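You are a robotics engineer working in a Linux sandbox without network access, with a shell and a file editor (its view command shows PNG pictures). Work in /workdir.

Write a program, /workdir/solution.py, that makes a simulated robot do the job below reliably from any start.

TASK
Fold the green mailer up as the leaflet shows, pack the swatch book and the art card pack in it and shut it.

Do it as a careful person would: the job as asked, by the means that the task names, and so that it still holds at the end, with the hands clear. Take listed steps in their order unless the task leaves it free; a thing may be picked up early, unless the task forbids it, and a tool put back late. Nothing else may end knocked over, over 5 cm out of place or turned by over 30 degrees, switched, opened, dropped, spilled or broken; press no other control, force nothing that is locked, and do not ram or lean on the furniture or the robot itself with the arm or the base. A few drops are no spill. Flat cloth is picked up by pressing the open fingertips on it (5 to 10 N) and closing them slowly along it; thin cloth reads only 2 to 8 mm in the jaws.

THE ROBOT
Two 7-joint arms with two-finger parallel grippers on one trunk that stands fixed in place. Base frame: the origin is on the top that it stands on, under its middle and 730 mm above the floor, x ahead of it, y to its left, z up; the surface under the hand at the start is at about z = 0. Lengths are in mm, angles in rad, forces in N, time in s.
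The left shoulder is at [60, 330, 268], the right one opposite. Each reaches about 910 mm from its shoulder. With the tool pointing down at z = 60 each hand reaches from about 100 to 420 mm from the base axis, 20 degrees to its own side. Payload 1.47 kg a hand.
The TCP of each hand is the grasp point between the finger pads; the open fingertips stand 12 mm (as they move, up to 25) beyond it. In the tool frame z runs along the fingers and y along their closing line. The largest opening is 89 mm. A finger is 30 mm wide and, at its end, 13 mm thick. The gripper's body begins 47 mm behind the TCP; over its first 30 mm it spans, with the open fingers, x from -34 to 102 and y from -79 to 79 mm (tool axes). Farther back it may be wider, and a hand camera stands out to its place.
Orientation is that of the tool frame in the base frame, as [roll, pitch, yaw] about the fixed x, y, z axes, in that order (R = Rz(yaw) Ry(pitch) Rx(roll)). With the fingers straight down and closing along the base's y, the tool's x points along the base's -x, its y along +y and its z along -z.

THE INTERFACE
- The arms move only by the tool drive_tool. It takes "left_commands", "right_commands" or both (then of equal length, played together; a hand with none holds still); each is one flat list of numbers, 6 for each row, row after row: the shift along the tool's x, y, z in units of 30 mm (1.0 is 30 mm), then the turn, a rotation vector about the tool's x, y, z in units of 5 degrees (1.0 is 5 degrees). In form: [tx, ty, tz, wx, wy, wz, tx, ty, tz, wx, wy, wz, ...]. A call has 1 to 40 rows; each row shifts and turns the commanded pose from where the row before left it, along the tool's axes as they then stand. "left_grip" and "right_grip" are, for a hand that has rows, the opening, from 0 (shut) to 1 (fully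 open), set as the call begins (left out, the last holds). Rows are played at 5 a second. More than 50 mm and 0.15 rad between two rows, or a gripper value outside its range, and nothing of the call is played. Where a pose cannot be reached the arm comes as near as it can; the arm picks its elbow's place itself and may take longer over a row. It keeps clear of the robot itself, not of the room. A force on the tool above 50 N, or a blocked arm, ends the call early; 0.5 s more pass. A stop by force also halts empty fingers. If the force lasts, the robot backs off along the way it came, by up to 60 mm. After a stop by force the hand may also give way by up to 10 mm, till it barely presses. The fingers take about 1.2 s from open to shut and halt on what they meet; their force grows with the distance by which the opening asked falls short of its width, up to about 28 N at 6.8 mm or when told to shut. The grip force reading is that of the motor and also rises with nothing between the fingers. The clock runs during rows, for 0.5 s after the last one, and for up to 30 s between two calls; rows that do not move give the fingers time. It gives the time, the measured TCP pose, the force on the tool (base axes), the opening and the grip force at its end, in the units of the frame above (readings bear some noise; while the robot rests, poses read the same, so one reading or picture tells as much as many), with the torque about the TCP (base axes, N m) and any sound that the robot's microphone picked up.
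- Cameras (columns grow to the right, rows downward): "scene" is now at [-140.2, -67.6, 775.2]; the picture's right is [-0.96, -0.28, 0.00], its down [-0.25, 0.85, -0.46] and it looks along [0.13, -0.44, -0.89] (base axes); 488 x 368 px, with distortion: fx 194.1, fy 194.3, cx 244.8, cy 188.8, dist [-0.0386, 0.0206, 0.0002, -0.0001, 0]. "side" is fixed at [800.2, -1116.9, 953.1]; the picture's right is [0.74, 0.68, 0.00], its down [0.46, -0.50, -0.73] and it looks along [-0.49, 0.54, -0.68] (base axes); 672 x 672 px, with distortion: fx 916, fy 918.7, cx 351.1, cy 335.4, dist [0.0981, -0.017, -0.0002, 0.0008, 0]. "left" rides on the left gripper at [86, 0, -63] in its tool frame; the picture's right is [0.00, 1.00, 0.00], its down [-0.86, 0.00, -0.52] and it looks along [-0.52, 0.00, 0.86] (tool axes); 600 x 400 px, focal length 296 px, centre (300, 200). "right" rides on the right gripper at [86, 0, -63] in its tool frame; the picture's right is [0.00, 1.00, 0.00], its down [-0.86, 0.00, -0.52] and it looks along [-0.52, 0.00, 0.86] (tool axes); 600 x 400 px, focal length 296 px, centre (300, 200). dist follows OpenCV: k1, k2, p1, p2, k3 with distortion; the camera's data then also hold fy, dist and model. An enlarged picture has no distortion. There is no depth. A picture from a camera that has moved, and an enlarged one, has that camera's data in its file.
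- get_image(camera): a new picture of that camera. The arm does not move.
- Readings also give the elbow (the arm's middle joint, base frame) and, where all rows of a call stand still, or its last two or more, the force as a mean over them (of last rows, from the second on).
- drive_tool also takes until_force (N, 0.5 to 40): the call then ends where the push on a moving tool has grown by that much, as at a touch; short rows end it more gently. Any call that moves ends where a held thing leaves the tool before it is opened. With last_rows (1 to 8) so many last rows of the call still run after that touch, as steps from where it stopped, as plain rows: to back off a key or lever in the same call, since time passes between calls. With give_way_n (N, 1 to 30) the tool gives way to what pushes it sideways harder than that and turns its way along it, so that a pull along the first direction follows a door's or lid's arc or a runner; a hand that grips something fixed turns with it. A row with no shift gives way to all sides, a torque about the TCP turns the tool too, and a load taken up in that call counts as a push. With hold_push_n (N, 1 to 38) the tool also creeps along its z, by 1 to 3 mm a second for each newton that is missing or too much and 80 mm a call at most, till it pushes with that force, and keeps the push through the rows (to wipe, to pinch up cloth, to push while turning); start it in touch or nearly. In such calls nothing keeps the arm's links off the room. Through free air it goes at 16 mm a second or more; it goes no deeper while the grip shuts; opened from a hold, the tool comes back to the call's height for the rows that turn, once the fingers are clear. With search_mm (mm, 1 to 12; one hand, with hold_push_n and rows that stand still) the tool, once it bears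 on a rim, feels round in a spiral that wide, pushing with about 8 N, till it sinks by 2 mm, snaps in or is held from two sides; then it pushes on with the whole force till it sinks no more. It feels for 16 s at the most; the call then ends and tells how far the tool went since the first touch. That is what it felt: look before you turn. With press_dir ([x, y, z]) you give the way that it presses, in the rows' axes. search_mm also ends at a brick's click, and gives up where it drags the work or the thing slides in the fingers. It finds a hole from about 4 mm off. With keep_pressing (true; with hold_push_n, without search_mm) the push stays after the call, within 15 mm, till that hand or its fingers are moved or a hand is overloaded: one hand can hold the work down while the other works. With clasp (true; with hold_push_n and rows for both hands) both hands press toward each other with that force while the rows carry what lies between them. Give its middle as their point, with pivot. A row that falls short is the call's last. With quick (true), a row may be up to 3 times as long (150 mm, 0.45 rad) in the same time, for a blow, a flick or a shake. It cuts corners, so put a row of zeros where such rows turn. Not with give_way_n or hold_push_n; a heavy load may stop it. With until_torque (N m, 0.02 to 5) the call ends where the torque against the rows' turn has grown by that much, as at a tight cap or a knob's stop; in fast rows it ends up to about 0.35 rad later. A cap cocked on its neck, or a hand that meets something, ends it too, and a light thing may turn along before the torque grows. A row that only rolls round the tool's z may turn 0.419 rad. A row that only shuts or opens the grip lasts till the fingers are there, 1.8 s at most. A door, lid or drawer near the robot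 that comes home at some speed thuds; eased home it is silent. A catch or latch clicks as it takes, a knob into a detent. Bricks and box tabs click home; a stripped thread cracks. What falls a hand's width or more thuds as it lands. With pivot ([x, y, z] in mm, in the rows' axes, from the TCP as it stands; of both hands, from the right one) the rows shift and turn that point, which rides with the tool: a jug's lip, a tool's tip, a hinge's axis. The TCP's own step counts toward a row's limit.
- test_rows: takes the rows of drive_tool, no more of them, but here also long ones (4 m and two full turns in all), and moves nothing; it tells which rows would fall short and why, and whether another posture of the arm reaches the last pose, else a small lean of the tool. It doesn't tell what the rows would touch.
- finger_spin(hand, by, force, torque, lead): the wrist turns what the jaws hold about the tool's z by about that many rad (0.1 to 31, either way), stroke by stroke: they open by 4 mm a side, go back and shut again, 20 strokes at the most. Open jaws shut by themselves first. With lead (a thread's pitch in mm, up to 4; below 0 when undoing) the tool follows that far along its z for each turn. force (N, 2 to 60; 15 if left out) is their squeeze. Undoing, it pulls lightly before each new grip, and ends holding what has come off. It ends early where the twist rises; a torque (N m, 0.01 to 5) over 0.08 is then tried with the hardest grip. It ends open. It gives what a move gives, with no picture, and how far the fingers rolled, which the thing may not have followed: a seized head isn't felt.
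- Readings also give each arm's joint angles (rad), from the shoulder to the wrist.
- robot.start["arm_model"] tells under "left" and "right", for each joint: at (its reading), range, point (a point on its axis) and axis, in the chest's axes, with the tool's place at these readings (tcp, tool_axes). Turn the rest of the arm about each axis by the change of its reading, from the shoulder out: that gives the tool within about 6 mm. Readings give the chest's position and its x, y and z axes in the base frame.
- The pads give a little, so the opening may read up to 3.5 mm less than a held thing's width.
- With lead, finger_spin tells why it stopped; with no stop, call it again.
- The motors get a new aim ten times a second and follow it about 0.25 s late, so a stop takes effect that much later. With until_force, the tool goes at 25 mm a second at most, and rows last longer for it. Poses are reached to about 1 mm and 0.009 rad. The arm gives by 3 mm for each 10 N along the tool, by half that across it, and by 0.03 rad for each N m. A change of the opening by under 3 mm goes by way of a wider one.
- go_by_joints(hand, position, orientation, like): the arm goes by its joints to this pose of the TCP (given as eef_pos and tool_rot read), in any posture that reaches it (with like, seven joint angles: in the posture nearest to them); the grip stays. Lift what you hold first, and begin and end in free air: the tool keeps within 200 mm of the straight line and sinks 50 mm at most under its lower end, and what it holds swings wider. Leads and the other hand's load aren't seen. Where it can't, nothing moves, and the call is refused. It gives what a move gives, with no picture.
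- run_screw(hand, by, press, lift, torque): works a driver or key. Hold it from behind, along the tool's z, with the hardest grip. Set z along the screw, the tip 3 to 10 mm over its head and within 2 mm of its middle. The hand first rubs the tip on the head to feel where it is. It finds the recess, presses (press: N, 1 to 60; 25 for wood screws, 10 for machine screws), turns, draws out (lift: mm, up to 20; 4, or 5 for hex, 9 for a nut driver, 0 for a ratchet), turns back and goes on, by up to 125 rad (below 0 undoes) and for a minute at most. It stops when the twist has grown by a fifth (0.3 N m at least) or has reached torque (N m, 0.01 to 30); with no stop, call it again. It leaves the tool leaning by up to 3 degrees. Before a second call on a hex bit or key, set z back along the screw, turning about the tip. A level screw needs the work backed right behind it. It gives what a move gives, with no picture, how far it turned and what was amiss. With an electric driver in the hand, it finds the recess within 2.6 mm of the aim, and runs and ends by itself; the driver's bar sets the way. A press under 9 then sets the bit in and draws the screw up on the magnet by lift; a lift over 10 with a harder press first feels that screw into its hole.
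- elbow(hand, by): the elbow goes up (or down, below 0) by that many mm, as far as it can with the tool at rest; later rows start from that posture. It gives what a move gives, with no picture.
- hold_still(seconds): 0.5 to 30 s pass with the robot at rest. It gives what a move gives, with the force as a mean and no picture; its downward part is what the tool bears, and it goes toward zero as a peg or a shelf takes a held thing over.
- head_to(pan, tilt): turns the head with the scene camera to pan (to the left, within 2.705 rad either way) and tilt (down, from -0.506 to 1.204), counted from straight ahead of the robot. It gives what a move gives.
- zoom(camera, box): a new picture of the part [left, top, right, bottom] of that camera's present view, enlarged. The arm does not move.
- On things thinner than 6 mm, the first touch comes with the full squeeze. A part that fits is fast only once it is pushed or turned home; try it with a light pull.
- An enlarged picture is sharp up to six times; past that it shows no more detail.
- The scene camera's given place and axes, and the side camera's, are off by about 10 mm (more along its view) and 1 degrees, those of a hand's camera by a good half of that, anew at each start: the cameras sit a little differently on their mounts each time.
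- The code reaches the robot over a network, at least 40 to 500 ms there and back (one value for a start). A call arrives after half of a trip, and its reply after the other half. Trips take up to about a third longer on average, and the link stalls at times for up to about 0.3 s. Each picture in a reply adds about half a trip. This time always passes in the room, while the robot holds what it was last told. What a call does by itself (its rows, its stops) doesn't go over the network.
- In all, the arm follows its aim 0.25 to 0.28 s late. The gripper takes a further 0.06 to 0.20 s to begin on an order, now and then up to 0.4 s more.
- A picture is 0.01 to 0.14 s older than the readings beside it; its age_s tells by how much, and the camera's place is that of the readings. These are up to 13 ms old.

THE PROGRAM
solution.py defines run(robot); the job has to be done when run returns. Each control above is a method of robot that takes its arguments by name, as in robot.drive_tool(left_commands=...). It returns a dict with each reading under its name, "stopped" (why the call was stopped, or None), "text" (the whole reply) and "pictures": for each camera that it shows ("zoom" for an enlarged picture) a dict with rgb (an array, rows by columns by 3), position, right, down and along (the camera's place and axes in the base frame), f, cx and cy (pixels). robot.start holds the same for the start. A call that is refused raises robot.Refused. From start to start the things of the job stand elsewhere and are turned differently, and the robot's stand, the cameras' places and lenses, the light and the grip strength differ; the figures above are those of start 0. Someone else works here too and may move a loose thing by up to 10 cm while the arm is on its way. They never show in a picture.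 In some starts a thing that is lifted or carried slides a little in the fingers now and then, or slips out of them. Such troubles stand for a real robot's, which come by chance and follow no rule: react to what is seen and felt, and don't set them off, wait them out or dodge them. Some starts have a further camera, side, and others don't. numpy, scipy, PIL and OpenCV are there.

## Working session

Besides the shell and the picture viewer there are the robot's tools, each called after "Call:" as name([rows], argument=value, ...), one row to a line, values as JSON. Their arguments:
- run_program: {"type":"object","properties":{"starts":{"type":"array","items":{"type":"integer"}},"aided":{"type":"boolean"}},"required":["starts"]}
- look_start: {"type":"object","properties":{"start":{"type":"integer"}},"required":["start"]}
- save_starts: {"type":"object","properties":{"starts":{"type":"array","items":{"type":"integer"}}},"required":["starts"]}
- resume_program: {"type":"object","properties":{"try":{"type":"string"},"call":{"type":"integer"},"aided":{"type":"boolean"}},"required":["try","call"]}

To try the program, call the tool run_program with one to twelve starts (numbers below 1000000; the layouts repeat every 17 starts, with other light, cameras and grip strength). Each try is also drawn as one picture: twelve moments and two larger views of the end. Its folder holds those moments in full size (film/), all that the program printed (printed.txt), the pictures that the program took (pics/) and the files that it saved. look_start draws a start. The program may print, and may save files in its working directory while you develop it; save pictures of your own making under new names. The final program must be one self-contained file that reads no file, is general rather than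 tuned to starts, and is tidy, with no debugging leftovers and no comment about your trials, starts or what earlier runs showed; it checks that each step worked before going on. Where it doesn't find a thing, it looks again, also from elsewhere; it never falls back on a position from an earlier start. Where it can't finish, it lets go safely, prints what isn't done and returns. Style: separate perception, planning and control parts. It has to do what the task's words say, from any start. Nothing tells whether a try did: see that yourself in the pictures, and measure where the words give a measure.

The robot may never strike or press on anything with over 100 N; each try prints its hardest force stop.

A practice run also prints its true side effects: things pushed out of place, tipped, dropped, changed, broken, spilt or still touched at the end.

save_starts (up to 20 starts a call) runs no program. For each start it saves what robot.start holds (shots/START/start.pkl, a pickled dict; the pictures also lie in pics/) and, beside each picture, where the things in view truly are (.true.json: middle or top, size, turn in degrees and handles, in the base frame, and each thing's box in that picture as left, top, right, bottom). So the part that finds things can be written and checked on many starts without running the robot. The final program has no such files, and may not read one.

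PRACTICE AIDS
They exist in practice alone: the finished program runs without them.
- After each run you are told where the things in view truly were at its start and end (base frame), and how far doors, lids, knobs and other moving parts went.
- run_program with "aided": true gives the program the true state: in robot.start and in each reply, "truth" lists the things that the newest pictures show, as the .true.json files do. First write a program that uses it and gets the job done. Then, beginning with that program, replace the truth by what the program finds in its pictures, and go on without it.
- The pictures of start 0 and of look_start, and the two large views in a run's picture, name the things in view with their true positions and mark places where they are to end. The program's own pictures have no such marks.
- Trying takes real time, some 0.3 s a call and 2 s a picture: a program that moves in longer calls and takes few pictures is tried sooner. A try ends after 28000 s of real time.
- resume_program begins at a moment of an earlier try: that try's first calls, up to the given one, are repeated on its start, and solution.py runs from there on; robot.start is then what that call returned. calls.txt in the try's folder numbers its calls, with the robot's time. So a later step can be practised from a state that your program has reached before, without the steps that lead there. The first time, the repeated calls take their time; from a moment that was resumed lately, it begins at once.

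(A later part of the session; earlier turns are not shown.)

```bash
cd /workdir; cat src/24_item_sight.py src/30_postures.py
```

```text
# ======================================================================================
# Perception: the things that go in it
# ======================================================================================
# Each is known by a sketch of its printed top, which is compared in redness and in shade.

def oblong(x0, x1, y0, y1):
    return [(x0, y0), (x1, y0), (x1, y1), (x0, y1)]


PRINTS = {
    "swatch book": [((125, 55, 35), oblong(-46, 46, -26, 26)), ((215, 205, 195), oblong(-18.5, 39, -8.3, 8.3)),
                    ((175, 165, 158), oblong(-14, 34, -3.5, 2.5)), ((170, 120, 45), oblong(-38.5, -31.5, -3.5, 3.5))],
    "art card pack": [((215, 205, 195), oblong(-46, 46, -27, 27)), ((175, 165, 162), oblong(-42, -10, -23.5, 24)),
                      ((180, 171, 163), oblong(-1, 40, 4, 13)), ((180, 171, 163), oblong(1, 38, -10.5, -5.5)),
                      ((70, 72, 85), [(-32, 20), (-21.5, 21), (-20, 16), (-25, 12), (-30, 15)]),
                      ((120, 58, 42), [(-31, 14), (-20, 12), (-17, 5), (-20.5, 5), (-17.5, -5), (-16, -21.5),
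                                       (-36.5, -21.5), (-35, -5), (-31.5, 4.5), (-36, 8)])]}
SIDE_COLOURS = {"swatch book": (48, 42, 28), "art card pack": (150, 138, 118)}
TABLE_COLOUR = (160, 153, 146)
PRINT_GRID = np.stack([*np.meshgrid(np.arange(-51.0, 52), np.arange(-32.0, 33)), np.full((65, 103), ITEM_SIZE[2])], -1)
LIKENESS = 0.78
LYING, HELD, ANYHOW = [0, 1, 5], [0, 1, 3, 4], [0, 1, 2, 3, 4, 5]


def sketch(name, size, yaw=0, step=1.0, eye=1e4 * Z, ground=TABLE_COLOUR):
    """A thing as it looks from `eye`, drawn in the plane of its top, and each pixel's share of it and its margin."""
    top = np.array(PRINTS[name][0][1], np.float32)
    bottom = top + (eye[:2] - top) * ITEM_SIZE[2] / max(eye[2], 30)
    sides = cv2.convexHull(np.vstack([top, bottom]).astype(np.float32))[:, 0]
    picture = np.full((4 * size[1], 4 * size[0], 4), (*TABLE_COLOUR, 0), np.float32)
    for colour, outline in [(ground, oblong(-53, 53, -34, 34)), (SIDE_COLOURS[name], sides)] + PRINTS[name]:
        fill(picture, 4 * np.array(outline) @ turn(Z, yaw)[:2, :2].T / step + 2 * np.array(size) - 0.5, (*colour, 1))
    picture = cv2.resize(picture, size, interpolation=cv2.INTER_AREA)
    return picture[..., :3], picture[..., 3]


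def traits(rgb, valid, blur, step=1.0, floor=-0.1):
    """Redness and local shade of a picture from above, smoothed over its valid part."""
    def smooth(values, width):
        total = cv2.GaussianBlur(np.dstack([np.nan_to_num(values) * valid, valid]), (0, 0), width / step)
        return total[..., 0] / (total[..., 1] + 1e-4)

    light = rgb.sum(-1) + 40
    shade = np.log(light)
    return [smooth(np.maximum((rgb[..., 0] - rgb[..., 1]) / light, floor), blur), (smooth(shade, blur) - smooth(shade, 9)) / 4]


def in_plain_view(view, points, mailer):
    """1 for the points that neither the robot nor the mailer hides, else 0."""
    flat = points.reshape(-1, 3)
    free = view.shows(flat) & (sample(view.robot_depth, view.project(flat)) > norm(flat - view.place, axis=1) + 30)
    if mailer is not None:
        free &= ~is_behind_card(view, mailer.frames(), flat, -1)
    return free.reshape(points.shape[:-1]).astype(np.float32)


def item_candidates(view, name, low, high, height, mailer, count=3, step=4.0):
    """The level poses within bounds in x and y at which the view looks most like a thing."""
    def summed(values, kernel):
        return cv2.filter2D(values, -1, kernel, borderType=cv2.BORDER_CONSTANT)

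    xs, ys = (np.arange(low[k] - 50, high[k] + 50, step) for k in (0, 1))
    grid = np.stack([*np.meshgrid(xs, ys), np.full((len(ys), len(xs)), height + ITEM_SIZE[2])], -1)
    valid = in_plain_view(view, grid, mailer)
    if valid.sum() < 100:
        return []
    red, shade = traits(sample(view.rgb, view.project(grid)), valid, 3, step, 0)
    red, shade, scores = red * valid, shade * valid, []
    for yaw in range(0, 360, 15):
        picture, share = sketch(name, (31, 31), yaw, step)
        own_red, own_shade = traits(picture, share, 3, step)
        own_red, own_shade = (own_red - (own_red * share).sum() / share.sum()) * share, own_shade * share
        area = summed(valid, share) + 1e-3
        mean = summed(red, share) / area
        common = summed(red, own_red) - mean * summed(valid, own_red) + summed(shade, own_shade)
        variance = np.maximum(summed(red ** 2 + shade ** 2, share) - area * mean ** 2, 0)
        scores.append(2 * common / (variance + (own_red ** 2 + own_shade ** 2).sum()))
    best, yaws, found = np.max(scores, 0), 15 * np.argmax(scores, 0), []
    for _ in range(count):
        row, col = np.unravel_index(best.argmax(), best.shape)
        if best[row, col] > 0.3:
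            found.append(moved(flat_pose(xs[col], ys[row], yaws[row, col]), height * Z))
        cv2.circle(best, (int(col), int(row)), 6, 0, -1)
    return found


def sketch_like(view, name, frame, valid):
    """The sketch of a thing as a view would show it, on ground of the colour that is seen round it."""
    draw = partial(sketch, name, valid.shape[::-1], eye=apply(inv(frame), view.place))
    seen, picture = sample(view.rgb, view.project(apply(frame, PRINT_GRID))), draw()[0]
    is_top = (np.abs(PRINT_GRID) < ITEM_SIZE / 2)[..., :2].all(-1) & (valid > 0)
    is_ground = (picture == TABLE_COLOUR).all(-1) & (valid > 0)
    if min(is_top.sum(), is_ground.sum()) < 50:
        return picture
    gain = picture[is_top].mean() / (seen[is_top].mean() + 1)
    return draw(ground=(gain * np.median(seen[is_ground], 0)).tolist())[0]


def fit_item(views, name, frame, freedom, mailer):
    """Moves a thing's pose, in these of its six freedoms, to where the views look most like it.

    Gives the pose and the likeness there, which is 1 at best."""
    def centred(rgb, valid):
        return [((trait - np.average(trait, weights=valid)) * valid).ravel() for trait in traits(rgb, valid, blur)]

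    def shifted(change):
        return frame @ small_motion(change @ np.eye(6)[freedom])

    def misses(change):
        points = apply(shifted(change), PRINT_GRID)
        return np.concatenate([seen / max(norm(seen), 0.4 * norm(own)) - unit(own) for view, valid, owns in showing
                               for seen, own in zip(centred(sample(view.rgb, view.project(points)), valid), owns)])

    for blur in (4, 2, 1.3):
        showing = []
        for view in views:
            valid = in_plain_view(view, apply(frame, PRINT_GRID), mailer)
            if valid.mean() > 0.5:
                showing.append((view, valid, centred(sketch_like(view, name, frame, valid), valid)))
        if not showing:
            return frame, 0.0
        steps = 0.4 * blur * np.eye(len(freedom))
        for _ in range(3):
            effects = np.column_stack([misses(step) - misses(-step) for step in steps]) / (0.8 * blur)
            change = np.linalg.solve(effects.T @ effects + 1e-5 * np.eye(len(steps)), -effects.T @ misses(0 * steps[0]))
            frame = shifted(np.clip(1.2 * change, -1.5 * blur, 1.5 * blur))
        likeness = 1 - np.mean(misses(0 * steps[0]) ** 2) * valid.size / 2
        if likeness < 0.5:
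            break
    return frame, likeness


def find_item(views, name, low, high, height=0, mailer=None):
    """The pose of a thing that lies within bounds in x and y, or None."""
    fits = [fit_item([view], name, frame, LYING, mailer) for view in views
            for frame in item_candidates(view, name, low, high, height, mailer)]
    frame, likeness = max(fits, key=lambda fit: fit[1], default=(None, 0))
    return frame if likeness > LIKENESS else None


# ======================================================================================
# Planning: postures and free motion
# ======================================================================================

AMPLE = 30.0
SHOULDER_BERTH = 18.0


@dataclass
class Room:
    """What one arm has to keep clear of, how far to its side there is room, and its own opening."""
    other_centres: np.ndarray
    other_radii: np.ndarray
    things: np.ndarray
    width: float
    opening: float


@dataclass
class Transfer:
    """Rows out of the present place, a move by joints to entry[0], then rows along entry."""
    margin: float
    exit: list
    joints: np.ndarray
    entry: list


def converge(arm, joints, target, steps):
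    """Least joint motion toward a pose, as the arm makes it; also the mm that remain."""
    for _ in range(steps):
        axes, tcp, joint_axes, points = kinematics(arm, joints)
        spin = Rotation.from_matrix(target[:3, :3] @ axes.transpose(0, 2, 1)).as_rotvec()
        error = np.hstack([(target[:3, 3] - tcp) / 1000, spin])[..., None]
        effect = np.concatenate([np.cross(joint_axes, tcp[:, None] - points) / 1000, joint_axes], 2)
        step = (effect @ np.linalg.solve(effect.transpose(0, 2, 1) @ effect + 1e-6 * np.eye(6), error))[..., 0]
        joints = joints + step * np.minimum(1, 0.5 / (np.abs(step).max(1, keepdims=True) + 1e-9))
    return joints, 1000 * norm(error[:, :3, 0], axis=1) + 100 * norm(error[:, 3:, 0], axis=1)


def postures(arm, target):
    """A spread of the postures in which the arm reaches a pose."""
    toward = -arm * np.radians(bearing(target[:3, 3] - 200 * target[:3, 2] - shoulder(arm)))
    seeds = [(toward - swivel, lean, swivel, 2.0, 0, 1.1, roll)
             for swivel, lean, roll in product(np.linspace(-1.5, 1.5, 9), (-0.4, 0.4), (-2.1, 0, 2.1))]
    joints, left = converge(arm, np.array(seeds), target, 16)
    joints[:, 0::2] = wrap(joints[:, 0::2], 2 * np.pi)
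    usable = (left < 1) & (joints > JOINT_LOW + 0.05).all(1) & (joints < JOINT_HIGH - 0.05).all(1)
    joints = joints[usable & (joints[:, 3] < 2.9) & (joints[:, 5] > 0.05)]
    return joints[np.unique(np.round(joints / 0.2), axis=0, return_index=True)[1]]


def track(arm, joints, way):
    """The postures (poses x starts x 7) that rows along a way lead through, and their worst miss."""
    passed, miss = [], np.zeros(len(joints))
    for target in subdivided(way, 35, 0.15):
        joints, left = converge(arm, joints, target, 2)
        passed.append(joints)
        miss = np.maximum(miss, left)
    return np.array(passed), miss


def ball_gap(centres, radii, others, other_radii):
    flat = centres.reshape(-1, 3)
    squared = (flat ** 2).sum(1)[:, None] + (others ** 2).sum(1) - 2 * flat @ others.T
    gaps = (np.sqrt(np.maximum(squared, 0)) - other_radii).min(1)
    return (gaps.reshape(centres.shape[:2]) - radii).min(1)


def capsule_gap(centres, radii, capsules):
    return np.min([(segment_distance(centres, a, b) - radius - radii).min(1) for a, b, radius in capsules], 0)


def body_margin(centres, radii, room, posts):
    """Margin to the rest of the robot, from which an arm keeps some distance by itself."""
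    gap = np.minimum(ball_gap(centres, radii, room.other_centres, room.other_radii), capsule_gap(centres, radii, posts))
    return np.minimum(2 * (gap - 13), capsule_gap(centres, radii, MAST))


def stand_gap(centres, radii, room):
    """Gap to the space round the robot's own patch of table, where a leaflet or a wall may stand."""
    x, y, z = np.moveaxis(centres, -1, 0)
    before = np.minimum(0.8 * (365 + 0.73 * z - x), 590 - x)
    behind = np.minimum(0.8 * (30 + 0.73 * z + x), 300 + x)
    return (np.min([before, behind, room.width - np.abs(y)], 0) - radii).min(1)


def arm_margin(arm, joints, room):
    """By how many mm each posture keeps the arm, without its hand, within bounds."""
    elbow = kinematics(arm, joints)[3][:, 3]
    centres, radii = arm_balls(arm, joints)
    rear_corner = np.hypot(np.maximum(centres[..., 0] + 60, 0), np.maximum(465 - np.abs(centres[..., 1]), 0)) - radii
    folded = norm(centres[:, :2, None] - centres[:, None, 18:], axis=3) - 54 - radii[18:]
    return np.min([
        2 * rear_corner.min(1), 2 * stand_gap(centres, radii, room), elbow[:, 2] - 380,
        300 * np.minimum(joints - JOINT_LOW, JOINT_HIGH - joints).min(1) - 12, 200 * joints[:, 5],
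        300 * (3.06 - joints[:, 3]), 1.5 * (folded.min((1, 2)) - 44),
        body_margin(centres[:, :-2], radii[:-2], room, [column(-arm)])], 0)


def hand_margin(axes, tcp, room):
    """By how many mm the hand clears everything in passing."""
    centres, radii = hand_balls(axes, tcp, room.opening)
    return np.min([body_margin(centres, radii, room, [column(1), column(-1)]), stand_gap(centres, radii, room),
                   (centres[..., 2] - radii).min(1) - 25, ball_gap(centres, radii, room.things, 0)], 0)


def way_margin(arm, joints, way, room):
    """The least arm margin along a way for each starting posture, and the postures at its end."""
    passed, miss = track(arm, joints, way)
    margin = arm_margin(arm, passed.reshape(-1, 7), room).reshape(passed.shape[:2]).min(0)
    return np.where(miss < 12, margin, -1000), passed[-1]


def passing_margin(way, room):
    poses = np.array(subdivided(way, 30, 0.2))
    return hand_margin(poses[:, :3, :3], poses[:, :3, 3], room).min()


def swing_margin(arm, start, ends, room):
    """The least margin of arm and hand on a move by joints from one posture to each of several.

    A start that is already tight is held against the move less and less as it goes."""
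    parts = np.linspace(0, 1, 13)[:, None, None]
    joints = (start + parts * (ends - start)).reshape(-1, 7)
    axes, tcp = kinematics(arm, joints)[:2]
    first, last = tcp[0], kinematics(arm, ends)[1]
    margins = [arm_margin(arm, joints, room) + 10, hand_margin(axes, tcp, room) - 10]
    margins = np.reshape(margins, (2, len(parts), -1))
    margins += np.maximum(AMPLE - margins[:, :1], 0) * np.maximum(1 - 2 * parts[..., 0], 0)
    tcp = tcp.reshape(len(parts), -1, 3)
    astray = 170 - norm(tcp - (first + parts * (last - first)), axis=2)
    sunk = tcp[..., 2] - np.minimum(first[2], last[:, 2]) + 45
    return np.min([*margins, astray, 2 * sunk], 0)[1:].min(0)


def drawn_out(arm, tool, radius):
    """The pose moved away from the arm's own shoulder to at least this radius."""
    out = (tool[:3, 3] - shoulder(arm)) * [1, 1, 0]
    return moved(tool, out * max(0, radius / norm(out) - 1))


def raised(tool, height):
    return moved(tool, Z * max(0, height - tool[2, 3]))


def upright(tool):
    axis = np.cross(tool[:3, 2], -Z)
    angle = np.degrees(np.arctan2(norm(axis), -tool[2, 2]))
    return pose(turn(axis / max(norm(axis), 1e-9), angle) @ tool[:3, :3], tool[:3, 3])


def lifted_off(arm, tool, height=80):
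    """The way up from a press."""
    return [moved(tool, 15 * Z), drawn_out(arm, moved(tool, height * Z), 290)]


def side_ways(arm, tool, height):
    """Short ways from a pose out into free air, the plainest first."""
    over = raised(tool, height)
    wide = drawn_out(arm, over, 320)
    homeward = moved(wide, 0.6 * (np.array([330, 170 * arm, max(height, 200)]) - wide[:3, 3]))
    return [[over], [over, wide], [over, upright(wide)], [over, homeward], [over, upright(homeward)],
            [moved(over, 80 * Z)], [moved(over, 80 * Z), raised(homeward, over[2, 3] + 80)]]


def plan_transfer(arm, joints, tool, way, room, height, barred):
    """The clearest transfer to the start of a way, in a posture that also suits the way itself.

    No move by joints ends near one of the `barred` poses."""
    wary = replace(room, other_radii=room.other_radii + 15)
    best = Transfer(-np.inf, [], joints, [])
    exits = [([], joints, np.inf)]
    for out in side_ways(arm, tool, tool[2, 3] + 40):
        margin, after = way_margin(arm, joints[None], [tool] + out, room)
        exits.append((out, after[0], min(margin[0], passing_margin(out, room)) + 10))
    for rank, entry in enumerate(side_ways(arm, way[0], height)):
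        entry = entry[::-1]
        ends = postures(arm, entry[0])
        limit = passing_margin(entry, room) + 10
        if not len(ends) or limit < best.margin or any(apart(entry[0], each) < 45 for each in barred):
            continue
        own, lasts = way_margin(arm, ends, entry + way, room)
        own = np.minimum(own, min(limit, AMPLE))
        untidy = 2 * np.abs(ends[:, 2]) + 0.1 * np.maximum(290 - arm * kinematics(arm, lasts)[3][:, 3, 1], 0)
        keep = np.argsort(untidy - own)[:14]
        ends, own, untidy = ends[keep], own[keep], untidy[keep]
        for order, (out, start, out_margin) in enumerate(exits):
            if min(own.max(), out_margin) < best.margin:
                continue
            margin = np.minimum(np.minimum(own, out_margin), swing_margin(arm, start, ends, wary))
            cost = untidy + np.abs(ends - start).max(1) + 0.5 * (rank + order)
            k = np.argmax(margin - cost)
            if margin[k] - cost[k] > best.margin:
                best = Transfer(margin[k] - cost[k], out, ends[k], entry + way[:1])
            if best.margin > own[0] - untidy[0] - 6:
                break
        if best.margin > AMPLE - 12:
            break
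    return best


def looking_poses(camera, target):
    """Tool poses that hold the hand camera at a place with a target in its clear view."""
    view = unit(np.subtract(target, camera))
    level = unit(np.cross(Z, view))
    return [placed(axes_from(turn(y, 22) @ view, y), camera, HAND_CAMERA) for y in (-level, level)]


def perch(arm):
    """Where an idle hand waits: high beside the work, with its camera on it."""
    return looking_poses((420, 270 * arm, 410), (220, 0, 40))[1]


def stand_back(arm):
    """Two poses and postures by which an idle arm turns its shoulder away, for the other to reach over."""
    joints = np.array([[0.3, 0.1, -0.2, 1.3, 0.3, 2.2, 1.1], [1.3, 0.17, -1.32, 1.3, 0.3, 2.2, 1.1]])
    axes, tcp = kinematics(arm, joints)[:2]
    return list(zip(map(pose, axes, tcp), joints))


def way_quality(arm, way, room):
    """The margin that the best posture keeps on a way."""
    starts = postures(arm, way[0])
    if not len(starts):
        return -np.inf
    poses = np.array(subdivided(way, 30, 0.2))
    centres, radii = hand_balls(poses[:, :3, :3], poses[:, :3, 3], room.opening)
    return min(way_margin(arm, starts, way, room)[0].max(), stand_gap(centres, radii, room).min() + 15,
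               body_margin(centres, radii, room, [column(1), column(-1)]).min() + 5)
```

```bash
cd /workdir; cat src/32_ways.py src/34_layout.py
```

```text
# ======================================================================================
# Planning: the ways of the hands on the mailer
# ======================================================================================
# Ways are laid out in the mailer's frame with the left hand at work and the right one
# holding, and are mirrored for the other side. Card springs back to a little over half
# of the angle that it was bent to, so each crease is bent far past the angle it is to keep.

FINGERTIP = np.array([0, 0, TIP])
CAMERA_EDGE, FAR_EDGE = FINGERTIP + 16 * X, FINGERTIP - 16 * X
FRONT_CREASE, BACK_CREASE = np.array([0, -HALF_DEPTH, 0]), np.array([0, HALF_DEPTH, 0])
WALL = -FRONT_EDGE - HALF_DEPTH


@dataclass
class Stroke:
    """One move: its way, the mm of each row, the opening set at its start and rows of rest at its end."""
    way: list
    step: float = 30
    opening: float = None
    rest: int = 0


def hand_axes(camera, toward=0, by=0):
    """Fingers down, with the camera toward one heading and the wrist leaning toward another."""
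    return turn(heading(toward + 90), by) @ axes_from(-Z, heading(camera - 90))


def rising(direction, angle):
    return direction * np.cos(np.radians(angle)) + Z * np.sin(np.radians(angle))


def backed(tool, distance):
    return moved(tool, -distance * tool[:3, 2])


def mirrored(tool, side):
    return np.diag([side, 1, 1, 1]) @ tool @ np.diag([1, side, 1, 1])


def laid_out(strokes, frame, side):
    return [replace(stroke, way=[frame @ mirrored(tool, side) for tool in stroke.way]) for stroke in strokes]


def whole_way(strokes):
    return [tool for stroke in strokes for tool in stroke.way]


def station(x, y, yaw, side):
    return flat_pose(x, side * y, 90 + side * (yaw - 90))


def pressing(point, camera, toward=0, by=0):
    return placed(hand_axes(camera, toward, by), point, FINGERTIP)


BASE_PRESS = pressing((-27, 34, CARD), 190, 180, 14)
BACK_PRESS = pressing((62, 88, CARD), 90, 90, 12)
FLAP_PRESS = pressing((-192, -14, CARD), 180, -90, 19)
RIM_PRESS = pressing((84, 0, 66), -90, -90, 10)
LID_PRESS = pressing((0, -38, 68), 0)


def wall_grip(along, height, lean):
    """A grip on the front wall from its edge, in the frame of the flat blank."""
    return placed(axes_from(turn(Z, -lean) @ Y, Z), FRONT_CREASE + (along, -height, CARD / 2), FINGERTIP)


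SWING_GRIP, HOLDING_GRIP = wall_grip(-55, 22, 5), wall_grip(-48, 24, 7)


def held(frame, angle, grip):
    """The pose of the hand that holds the front wall at this angle."""
    return frame @ panel_frame("front", {"front": angle}) @ grip


def over_wall(tool, frame):
    """The way from a grip on the front wall up into free air."""
    return [backed(tool, 48), moved(backed(tool, 85), -30 * frame[:3, 1])]


def at_front_edge(gap, height=0):
    return placed(hand_axes(90), (22, FRONT_EDGE - gap, height), CAMERA_EDGE)


def front_lift():
    """Rubs the flat front wall up by its edge, gets under it and pushes it over."""
    def pushing(offset, aside=0):
        return placed(hand_axes(90, 0, 12 * aside), FRONT_CREASE + offset + (44 + 18 * aside) * X, CAMERA_EDGE)

    rub = [placed(hand_axes(90), FRONT_CREASE + 22 * X + 50 * rising(-Y, a) + (3 * a / 38 - 3) * Z, CAMERA_EDGE)
           for a in (0, 9, 18, 28, 38)]
    under = [pushing(np.array([0, -out, up])) for out, up in
             ((68, 25), (66, 2), (54, 2), (52, 12), (49, 20), (44, 28), (37, 34))]
    arc = [pushing(38 * rising(-Y, a) + 1.5 * rising(-Y, a - 90) + 1.5 * Z, 1) for a in np.linspace(90, 150, 6)]
    clear = moved(arc[0], -25 * Y)
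    return [Stroke(rub[:1]), Stroke(rub[1:], 12), Stroke([moved(rub[-1], -18 * Y)] + under[:2]),
            Stroke(under[2:] + [pushing(np.array([0, -20, 38]), 0.5)] + arc, 12),
            Stroke(arc[::-1] + [clear, moved(clear, 70 * Z)], 20)]


def front_push(angle):
    """Pushes a front wall that stands at this angle over again."""
    def pushing(offset):
        return pressing(FRONT_CREASE + offset + (22, -16, 0), 50)

    edge = WALL * rising(-Y, angle)
    outside = pushing(edge - 9 * Y - 14 * Z)
    arc = [pushing(42 * rising(-Y, a) + 1.5 * rising(-Y, a - 90) + 1.5 * Z) for a in (90, 110, 125, 135, 150)]
    return [Stroke([moved(outside, 60 * Z), outside], opening=0), Stroke(arc, 10),
            Stroke(arc[::-1] + [pushing(np.array([0, -24, 48])), pushing(np.array([0, -28, 110]))], 20)]


def base_swing(grip):
    """For the holding hand: swings the base up about the pinned back wall, half way back, and down."""
    def swung(angle, wall):
        return held(inv(panel_frame("back", {"back": angle})), wall - angle, grip)

    up = [swung(a, 90 - a / 8) for a in range(0, 81, 10)]
    down = [swung(a, 90) for a in (30, 15, 0)] + [swung(0, a) for a in (104, 85)]
    return [Stroke(up, 15), Stroke(up[7:4:-1] + [swung(42, 85)], 20), Stroke(down, 20)]


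def off_back_wall():
    return [Stroke([moved(BACK_PRESS, shift) for shift in ((0, 0, 25), (60, 0, 50), (170, -110, 150))])]


def back_push(folds):
    """Gets behind the tuck flap, stands the lid up and pushes the back wall over.

    Gives the strokes up to the hard part, the single poses of that part, and the way out."""
    def pushing(radius, angle, drop=0, lean=0):
        aside = np.interp(angle, (35, 55, 110, 138), (-10, 20, 20, 0))
        point = BACK_CREASE + (aside, 0, 1.5 - drop) + radius * rising(Y, angle) + 2 * rising(Y, angle - 90)
        return placed(hand_axes(90, 90, lean), point, FAR_EDGE)

    edge = apply(panel_frame("tuck", folds), (0, TUCK_EDGE, 0)) - BACK_CREASE
    first = min(np.degrees(np.arctan2(edge[2], edge[1])) - 2, 78)
    behind = moved(pushing(222, first, 35), 12 * Y)
    upright_lid = [pushing(220, a, 35) for a in np.linspace(first, 85, 6)]
    slide_down = [pushing(170, 100, 0, 10), pushing(120, 110, 0, 12), pushing(70, 112, 0, 12), pushing(55, 112, 0, 12)]
    hard = [pushing(55, a, drop) for a, drop in ((152, 6), (155, 7), (157, 8), (159, 9))]
    ease = [pushing(55, a, 0, lean) for a, lean in ((140, 0), (125, 8), (110, 14), (95, 20))] + [pushing(60, 70, 0, 25)]
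    over = [pushing(120, 66, 0, 25), pushing(200, 70, 0, 15), pushing(260, 72), moved(pushing(260, 72), -150 * Y)]
    return ([Stroke([moved(behind, 80 * Z), behind], opening=0), Stroke(upright_lid + slide_down, 15),
             Stroke([pushing(55, 125, 0, 5), pushing(55, 138), pushing(55, 148, 4)], 8)],
            [Stroke(hard, 4)], [Stroke(ease, 12), Stroke(over, 20)])


def against_ear(wall, wall_angle, angle, axes, radius, height):
    """Shut fingers against the outer face of a wall's left ear."""
    name = sided(f"{wall} ear", 1)
    frame = panel_frame(name, {wall: wall_angle, name: angle})
    outward, card = -frame[:3, 2], apply(frame, PANELS[name].samples(5))
    spot = apply(frame, (EAR_CREASE + radius, np.sign(PANELS[wall].hinge[1]) * (HALF_DEPTH + height), 0))
    tool = placed(axes, spot + 45 * outward, FINGERTIP)
    for _ in range(6):
        tool = moved(tool, -outward * (block_distance(apply(inv(tool), card), hand_blocks(0)).min() - CARD / 2))
    return tool


def back_ear_push():
    way = []
    for angle in np.linspace(-42, 172, 15):
        camera, toward, by, radius, height = (np.interp(angle, (0, 80, 130), values) for values in (
            (0, -35, -52), (-8, -45, -57), (34, 33, 34), (46, 35, 31), (20, 30, 36)))
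        way.append(against_ear("back", 84, angle, hand_axes(camera, toward, by), radius, height))
    return [Stroke([moved(way[0], (35, 0, 70)), moved(way[0], (20, 0, 15)), way[0]], opening=0),
            Stroke(way[1:-3], 12), Stroke(way[-3:], 8), Stroke(way[:6:-1] + [moved(way[7], (45, 0, 50))], 20)]


def front_ear_push(wall_angle):
    way = []
    for angle in np.linspace(-15, 172, 13):
        toward, by, radius = (np.interp(angle, (0, 90, 170), values)
                              for values in ((-90, -60, -20), (8, 10, 10), (33, 33, 28)))
        way.append(against_ear("front", wall_angle, angle, hand_axes(0, toward, by), radius, 24))
    return [Stroke([moved(way[0], (10, 0, 70)), way[0]], opening=0),
            Stroke(way[1:-3], 12), Stroke(way[-3:], 8), Stroke(way[:5:-1] + [moved(way[6], (25, 0, 70))], 20)]


def astride(x, z, opening):
    """Fingers astride the left wall, with the inner fingertip at (x, z)."""
    return placed(hand_axes(-90, -90, 12), (x + opening / 2, -4, z), (0, 0, tip_length(opening)))


def under_flap(angle, out=0):
    """Shut fingers under the end of the left side flap."""
    axes = turn(X, np.interp(angle, (20, 70), (0, 12))) @ hand_axes(-90, 0, np.interp(angle, (15, 45), (28, 0)))
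    return placed(axes, np.array([HALF_LENGTH + out, -4, 1.5]) + 127 * rising(X, angle), (0, 13, TIP - 26))


def flap_lift():
    """Waits beside the flat side flap; gets under it; stands it up and lets it spring back."""
    beside, after = under_flap(15, 28), under_flap(30, 15)
    return ([Stroke([moved(beside, 70 * Z), beside], opening=0)], [Stroke([under_flap(16)], 12)],
            [Stroke([under_flap(a) for a in np.linspace(22, 92, 8)], 12),
             Stroke([under_flap(70), under_flap(50), after, moved(after, 80 * Z)], 20)])


def back_nudge():
    """Pushes the lid's wing forward. Only with the back wall upright does its ear fit under the side's rim."""
    behind, ahead = (pressing((117, y, 122), -30, -60, 16) for y in (120, 60))
    return [Stroke([moved(behind, (45, -60, 30)), moved(behind, 45 * X), behind], opening=0), Stroke([ahead], 8),
            Stroke([moved(ahead, 30 * Y)], 4), Stroke([moved(ahead, (45, 30, 0)), moved(ahead, (70, -20, 30))])]


def side_roll(folds):
    """Takes the left side from these folds to upright, and rolls its end in over the ears."""
    def by_outer_finger(x, z, lean, opening):
        return placed(turn(Y, lean) @ astride(0, 0, 0)[:3, :3], (x, -4, z), (0, opening / 2, tip_length(opening)))

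    outer = folds[sided("outer", 1)]
    if outer > 75:
        up = [Stroke([astride(56, 90, 42)], opening=42, rest=3)]
    elif folds[sided("inner", 1)] > 40:
        up = [Stroke([by_outer_finger(160, 110, 36, 86), by_outer_finger(152, 44, 36, 86)], opening=86),
              Stroke([by_outer_finger(90, 44, 36, 86)], 8), Stroke([by_outer_finger(90, 48, 26, 54)], 6, 54, 3)]
    else:
        first = under_flap(max(outer - 20, 16), 12)
        up = [Stroke([moved(first, 70 * Z), first], opening=0),
              Stroke([under_flap(a) for a in np.linspace(max(outer - 10, 22), 90, 6)], 12),
              Stroke([astride(115, 104, 0)]), Stroke([astride(104, 104, 60)], opening=60, rest=3),
              Stroke([astride(72, 104, 60), astride(53, 89, 60), astride(44, 67, 60)], 10)]
    curl = [Stroke([astride(x, z, gap)], 6, opening, rest) for x, z, gap, opening, rest in (
        (46, 44, 56, 56, 3), (56, 28, 42, 42, 3), (68, 20, 27, 27, 3), (75, 18, 17, 14, 4),
        (79, 18, 11, 7, 4), (80, 18, 10, 0, 4), (78, 18, 13, 13, 4), (70, 20, 30, 30, 3))]
    return up + curl[outer > 75:] + [Stroke([backed(astride(70, 20, 30), 70)])]


def tipped(frame, side, far_side_flat):
    """The mailer tipped so that a finger fits under the edge of one side flap."""
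    heel = 133 if far_side_flat else 92
    return frame @ turn_about(-side * heel * X, -side * Y, np.degrees(43 / (heel + FLAP_EDGE)))


def tuck_roll(folds):
    """Takes the tuck flap by its side and rolls it over."""
    def gripping(angle, lid):
        grip = placed(axes_from(-X, Z), (52, TUCK_CREASE + 33, CARD / 2), FINGERTIP)
        return panel_frame("tuck", {"back": folds["back"], "lid": lid, "tuck": angle}) @ grip

    way = [gripping(a, np.interp(a, (folds["tuck"], 100), (folds["lid"], -15)))
           for a in np.linspace(folds["tuck"], 125, 7)]
    ease = [gripping(100, -10), gripping(69, -10)]
    return [Stroke([moved(way[0], (70, 0, 15))], opening=54, rest=2), Stroke(way[:1]),
            Stroke(way[:1], opening=0, rest=6), Stroke(way[1:], 12), Stroke(ease),
            Stroke(ease[-1:], opening=27, rest=4), Stroke([moved(ease[-1], 90 * X)])]


def wing_fold(folds, pinch):
    """Pushes the lid's wing round from the side; then pinches it toward the lid, to this opening."""
    def beside(before, inward, opening):
        axes = axes_from(-heading(18), -Z)
        point = (WING_CREASE - inward, LID_CREASE + 55, CARD / 2 + before)
        return panel_frame("lid", folds) @ placed(axes, point, (0, 0, tip_length(opening)))

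    push = [beside(before, inward, 0) for before, inward in (
        (-32, -75), (-32, -28), (-14, -28), (6, -28), (20, -26), (30, -14), (34, 0), (32, 14), (28, 22))]
    out = [beside(before, inward, 0) for before, inward in ((34, 0), (34, -25), (30, -48))]
    squeeze = [Stroke([beside(before, inward, opening)], 6, opening, 2) for before, inward, opening in (
        (9, 0, 44), (10, 24, 40), (7, 30, 26), (pinch / 2 - 4, 32, pinch))]
    return [Stroke([moved(push[0], 40 * Z), push[0]], opening=0), Stroke(push[1:], 10), Stroke(out),
            Stroke([beside(9, -42, 44)], opening=44, rest=4), *squeeze,
            Stroke([beside(9, 30, 44), beside(9, -50, 44)], 10, 44)]


def lid_shutting(folds):
    """Takes lid and tuck flap between the fingers, swings them down, lets the flap in and pushes the lid home."""
    def from_above(lid, before, depth, opening):
        point = (0, TUCK_CREASE - depth, CARD / 2 + before)
        frame = panel_frame("lid", {"back": np.interp(lid, (0, 20), (88, 90)), "lid": lid})
        return frame @ placed(axes_from(-Y, -Z), point, (0, 0, tip_length(opening)))

    def on_lid(lid, depth, across, opening):
        axes = axes_from(np.cross(across, X), across)
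        point = apply(panel_frame("lid", {"back": 90, "lid": lid}), (0, TUCK_CREASE - depth, 0))
        return placed(axes, point, (0, opening / 2, tip_length(opening)))

    def spanning(lid, tuck, depth, down):
        now = {"back": 90, "lid": lid, "tuck": tuck}
        span = (apply(panel_frame("lid", now), (0, TUCK_CREASE - depth, 0))
                - apply(panel_frame("tuck", now), (0, TUCK_CREASE + down, 0)))
        return on_lid(lid, depth, unit(span), norm(span)), norm(span)

    now = folds["back"] + folds["lid"] - 88
    take = [Stroke([from_above(now * share, before, depth, opening)], 6, opening, 2)
            for share, before, depth, opening in ((1, 9, 0, 44), (0.5, 11, 18, 40), (0, 13, 27, 30))]
    swing = [from_above(10, 13, 28, 30)] + [spanning(lid, 135, 37, 37)[0] for lid in np.linspace(24, 68, 5)]
    spread = [spanning(68, 120, 35, 34), spanning(68, 104, 32, 30),
              (on_lid(69, 27, rising(Y, 12), 56), 56), (on_lid(70, 25, Y, 66), 66)]
    home = [on_lid(lid, 22, rising(Y, -4), 66) for lid in (78, 84, 90, 94)]
    return [Stroke([from_above(now, 9, -45, 44)], opening=44, rest=4), *take, Stroke(swing, 8),
            *(Stroke([tool], 6, opening) for tool, opening in spread), Stroke(home, 6),
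            Stroke([moved(home[-1], 14 * Z)], 3), Stroke([moved(home[-1], 80 * Z)])]


# ======================================================================================
# Planning: where the work is done, and how the things are picked up and put down
# ======================================================================================

MAIN_STATION = (235, 0, 90)
SWING_STATION = (280, -120, 90)
EAR_STATION = (225, 25, 52)
SIDE_STATION = (214, -28, 75)
LID_STATION = (222, -30, 55)
SHUT_STATION = (235, -75, 90)
WORK_CENTRE, WORK_RADIUS = np.array([225.0, 0, 0]), 242
DRAG_SHARE, DRAG_TURN = 0.43, 0.63e-3
DRAG_SPOTS = (0, 45), (0, 0), (0, -55), (0, 120), (0, 190), (70, 45), (-70, 45), (110, 0), (-110, 0), (160, 0), (-160, 0)
PICK_OPENING = 72.0
LANE, LIFT, BOX_LIFT = 255.0, 30.0, 80.0


def level_gap(points, others):
    return ball_gap(points[None] * [1, 1, 0], 0, others * [1, 1, 0], 0)[0]


def items_gap(frame, other):
    return level_gap(apply(frame, ITEM_POINTS), apply(other, ITEM_POINTS))


def blank_station(frame):
    """Where the flat blank is to lie for its front wall to be raised; it may stay a little askew."""
    return flat_pose(218, 0, 90 + np.clip(wrap(bearing(frame[:3, 0]) - 90), -10, 10))


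def misplacement(frame):
    goal = blank_station(frame)
    askew = abs(wrap(bearing(frame[:3, 0]) - bearing(goal[:3, 0])))
    return np.hypot(norm((frame - goal)[:3, 3]), 2.5 * askew) + 1.8 * askew


def is_at_station(blank):
    return norm(blank.centre - blank_station(blank.frame)[:3, 3]) < 9 and abs(blank.yaw - 90) < 22


def dragged(frame, start, stroke):
    """The poses that the blank passes as a fingertip is drawn over it: it follows by a share and turns."""
    frames = [frame]
    for done in (0.25, 0.75):
        middle = apply(frames[-1], BLANK_MIDDLE)
        spin = DRAG_TURN * np.cross(start + done * stroke - middle, stroke / 2)[2]
        frames.append(moved(turn_about(middle, Z, spin) @ frames[-1], DRAG_SHARE * stroke / 2))
    return frames


def is_on_blank(frame, point):
    x, y, _ = apply(inv(frame), point)
    return any(abs(x) < wide and low < y < high for wide, low, high in ((200, -36, 36), (115, -88, 90), (60, -92, 250)))


def useful_drags(frame):
    """Start, stroke and poses of the drags that bring the blank nearer to its station, the best first."""
    direct = (blank_station(frame) - frame)[:3, 3] / DRAG_SHARE
    lengths = {min(norm(direct), longest) for longest in (100, 160, 230)} | {50, 100, 160}
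    drags = []
    for spot, length, angle in product(DRAG_SPOTS, lengths, range(0, 360, 20)):
        stroke = length * heading(bearing(direct) + angle)
        start = apply(frame, (*spot, CARD)) - (1 - DRAG_SHARE) * stroke / 2
        frames = dragged(frame, start, stroke)
        gain = misplacement(frame) - misplacement(frames[-1])
        if gain > 0.5 and all(is_on_blank(at, start + k / 2 * stroke) for k, at in enumerate(frames)):
            drags.append((gain, start, stroke, frames))
    return [drag[1:] for drag in sorted(drags, key=lambda drag: -drag[0])]


def drag_options(frame, things):
    """Arm, way and the blank's next pose for drags on which the blank keeps clear of things and stands.

    A fingertip that is pushed away from its shoulder digs in, so it is only drawn toward it or round it."""
    def clearance(at):
        points = apply(at, BLANK_POINTS)
        return min(level_gap(points, things) - 15, 398 - points[:, 0].max(), 70 + points[:, 0].min())

    needed = min(0, clearance(frame) - 1)
    for start, stroke, frames in useful_drags(frame):
        line = np.linspace(start, start + stroke, 5) * [1, 1, 0]
        if line[:, 0].max() > 345 or norm(line, axis=1).min() < 110 or min(map(clearance, frames[1:])) < needed:
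            continue
        for arm in sorted(ARM_NAME, key=lambda arm: -arm * line[2, 1]):
            reach = norm(line - shoulder(arm) * [1, 1, 0], axis=1)
            away = bearing(line[2] - shoulder(arm))
            is_drawn = np.diff(reach).max() < 0.2 * norm(stroke) / 4
            for camera in (0, 60, -60) if is_drawn and 205 < reach.min() and reach.max() < 680 else ():
                first, last = (pressing(point, away + camera, away, np.interp(reach.min(), (230, 290), (15, 0)))
                               for point in (start, start + stroke))
                yield arm, [moved(first, 70 * Z), first, last] + lifted_off(arm, last), frames[-1]


def plan_parking(blank, items):
    """The side to start the folding on, and in order the things that have to be moved, each with its spot."""
    seen = np.vstack([blank.points()] + [apply(frame, ITEM_POINTS) for frame in items.values()])
    spots = [flat_pose(LANE, side * y, 0) for side in ARM_NAME
             for y in np.arange(290, np.clip((side * seen[:, 1]).max() - 25, 366, 480), 15)]
    goal, plans = blank_station(blank.frame), []
    low_hands = [station(*SIDE_STATION, side) @ mirrored(whole_way(flap_lift()[0])[-1], side) for side in ARM_NAME]
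    for side in ARM_NAME:
        route = [blank.frame, goal] + [station(*place, side) for place in (SWING_STATION, SIDE_STATION)]
        swept = np.vstack([apply(frame, BLANK_POINTS) for frame in subdivided(route, 25, 0.1)])

        def is_clear(frame, lies_there=False):
            points = apply(frame, ITEM_POINTS)
            needed = min(20, level_gap(points, blank.points()) - 3) if lies_there else 20
            return (level_gap(points, swept) > needed and level_gap(points, WORK_CENTRE[None]) > WORK_RADIUS + 20
                    and all(block_distance(apply(inv(tool), points), hand_blocks(0)).min() > 7 for tool in low_hands))

        free = [spot for spot in spots if is_clear(spot)]
        choices = {name: [frame] + free if is_clear(frame, True) else free for name, frame in items.items()}
        for first, second in (ITEMS, ITEMS[::-1]):
            for one, other in product(choices[first], choices[second]):
                moves = [(name, spot) for name, spot in ((first, one), (second, other)) if spot is not items[name]]
                if not moves or min(items_gap(one, other), items_gap(one, items[second])) > 21:
                    cost = sum(1000 + norm(spot[:3, 3] - items[name][:3, 3]) + 2 * abs(spot[1, 3]) for name, spot in moves)
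                    plans.append((cost + side * blank.centre[1], side, moves))
    if not plans:
        raise Trouble("there is no room to put the things aside")
    return min(plans, key=lambda plan: plan[0])[1:]


@dataclass
class Grasp:
    """An arm, the end of the thing that its camera is on, and its lean toward the camera and across."""
    arm: int
    end: float
    lean: float
    across: float

    def holding(self, across=0):
        """The tool's pose in the frame of the thing, which lines up with the pads once it is lifted."""
        axes = turn(X, across) @ hand_axes(0, 0, self.lean)
        return placed(axes, (0, 0, 9), (0, 0, tip_length(ITEM_SIZE[1])))

    def pick(self, frame):
        return frame @ flat_pose(0, 0, self.end) @ self.holding(self.across)


def low_approach(arm, tool):
    """The way down to a pose on the table; near the shoulder the arm only reaches it from low outside."""
    outside = drawn_out(arm, tool, 262)
    return [moved(outside, 110 * Z), moved(outside, 38 * Z), moved(tool, LIFT * Z), tool]


def carrying_way(pick, put, into_box):
    """From one place on the table to another: low, and along the lane that runs before the robot."""
    first, last = pick[:3, 3] + LIFT * Z, put[:3, 3] + (BOX_LIFT if into_box else LIFT) * Z
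    toward = np.sign(last[1] - first[1])
    corners = [first] + ([np.array([LANE, first[1], first[2]])] if first[0] < LANE - 40 else [])
    if into_box and abs(last[1] - first[1]) > 260:
        corners += [np.array([LANE, last[1] - toward * away, height]) for away, height in ((230, first[2]), (130, last[2]))]
    elif into_box:
        corners = [first] + [np.array([*corner[:2], last[2]]) for corner in corners]
    corners.append(last)
    travelled = np.cumsum([0] + [norm(b - a) for a, b in zip(corners, corners[1:])])
    spin = difference(pick, put)[1] / max(travelled[-1], 1e-6)
    return [pose(pick[:3, :3] @ Rotation.from_rotvec(spin * done).as_matrix(), corner)
            for done, corner in zip(travelled, corners)]


def way_off(arm, put, in_box):
    return [moved(put, 14 * Z), moved(put, 100 * Z)] if in_box else low_approach(arm, put)[2::-1]


def place_in_box(frame, side):
    return frame @ pose(turn(Z, -90), (34 * side, 3.5, CARD))


def grasps(leans):
    options = [Grasp(*option) for option in product(ARM_NAME, (0, 180), leans, (0, 10, -10))]
    return sorted(options, key=lambda grasp: abs(grasp.lean - leans[0]) + 2 * abs(grasp.across))


def plan_carrying(frame, goals, into_box, others, quality_of, spoilt):
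    """The grasp on a thing and the goal for it that leave the arm most room; spoilt grasps come last."""
    best = (-np.inf, None, None)
    for rank, grasp in enumerate(grasps((8, 0, 16) if into_box else (0, 12, -12, 22))):
        arm, pick = grasp.arm, grasp.pick(frame)
        if best[0] > AMPLE - 12 - 0.4 * rank:
            break
        if min(block_distance(apply(inv(tool), others), hand_blocks(PICK_OPENING)).min()
               for tool in low_approach(arm, pick)) < 2:
            continue
        for goal in goals:
            put = goal @ grasp.holding()
            way = low_approach(arm, pick) + carrying_way(pick, put, into_box) + [put] + way_off(arm, put, into_box)
            handicap = 0.2 * rank + 15 * (grasp in spoilt)
            quality = quality_of(arm, way, best[0] + handicap) - handicap
            if quality > best[0]:
                best = (quality, grasp, goal)
    if best[0] < -25:
        raise Trouble("neither hand can carry it")
    return best[1:]
```

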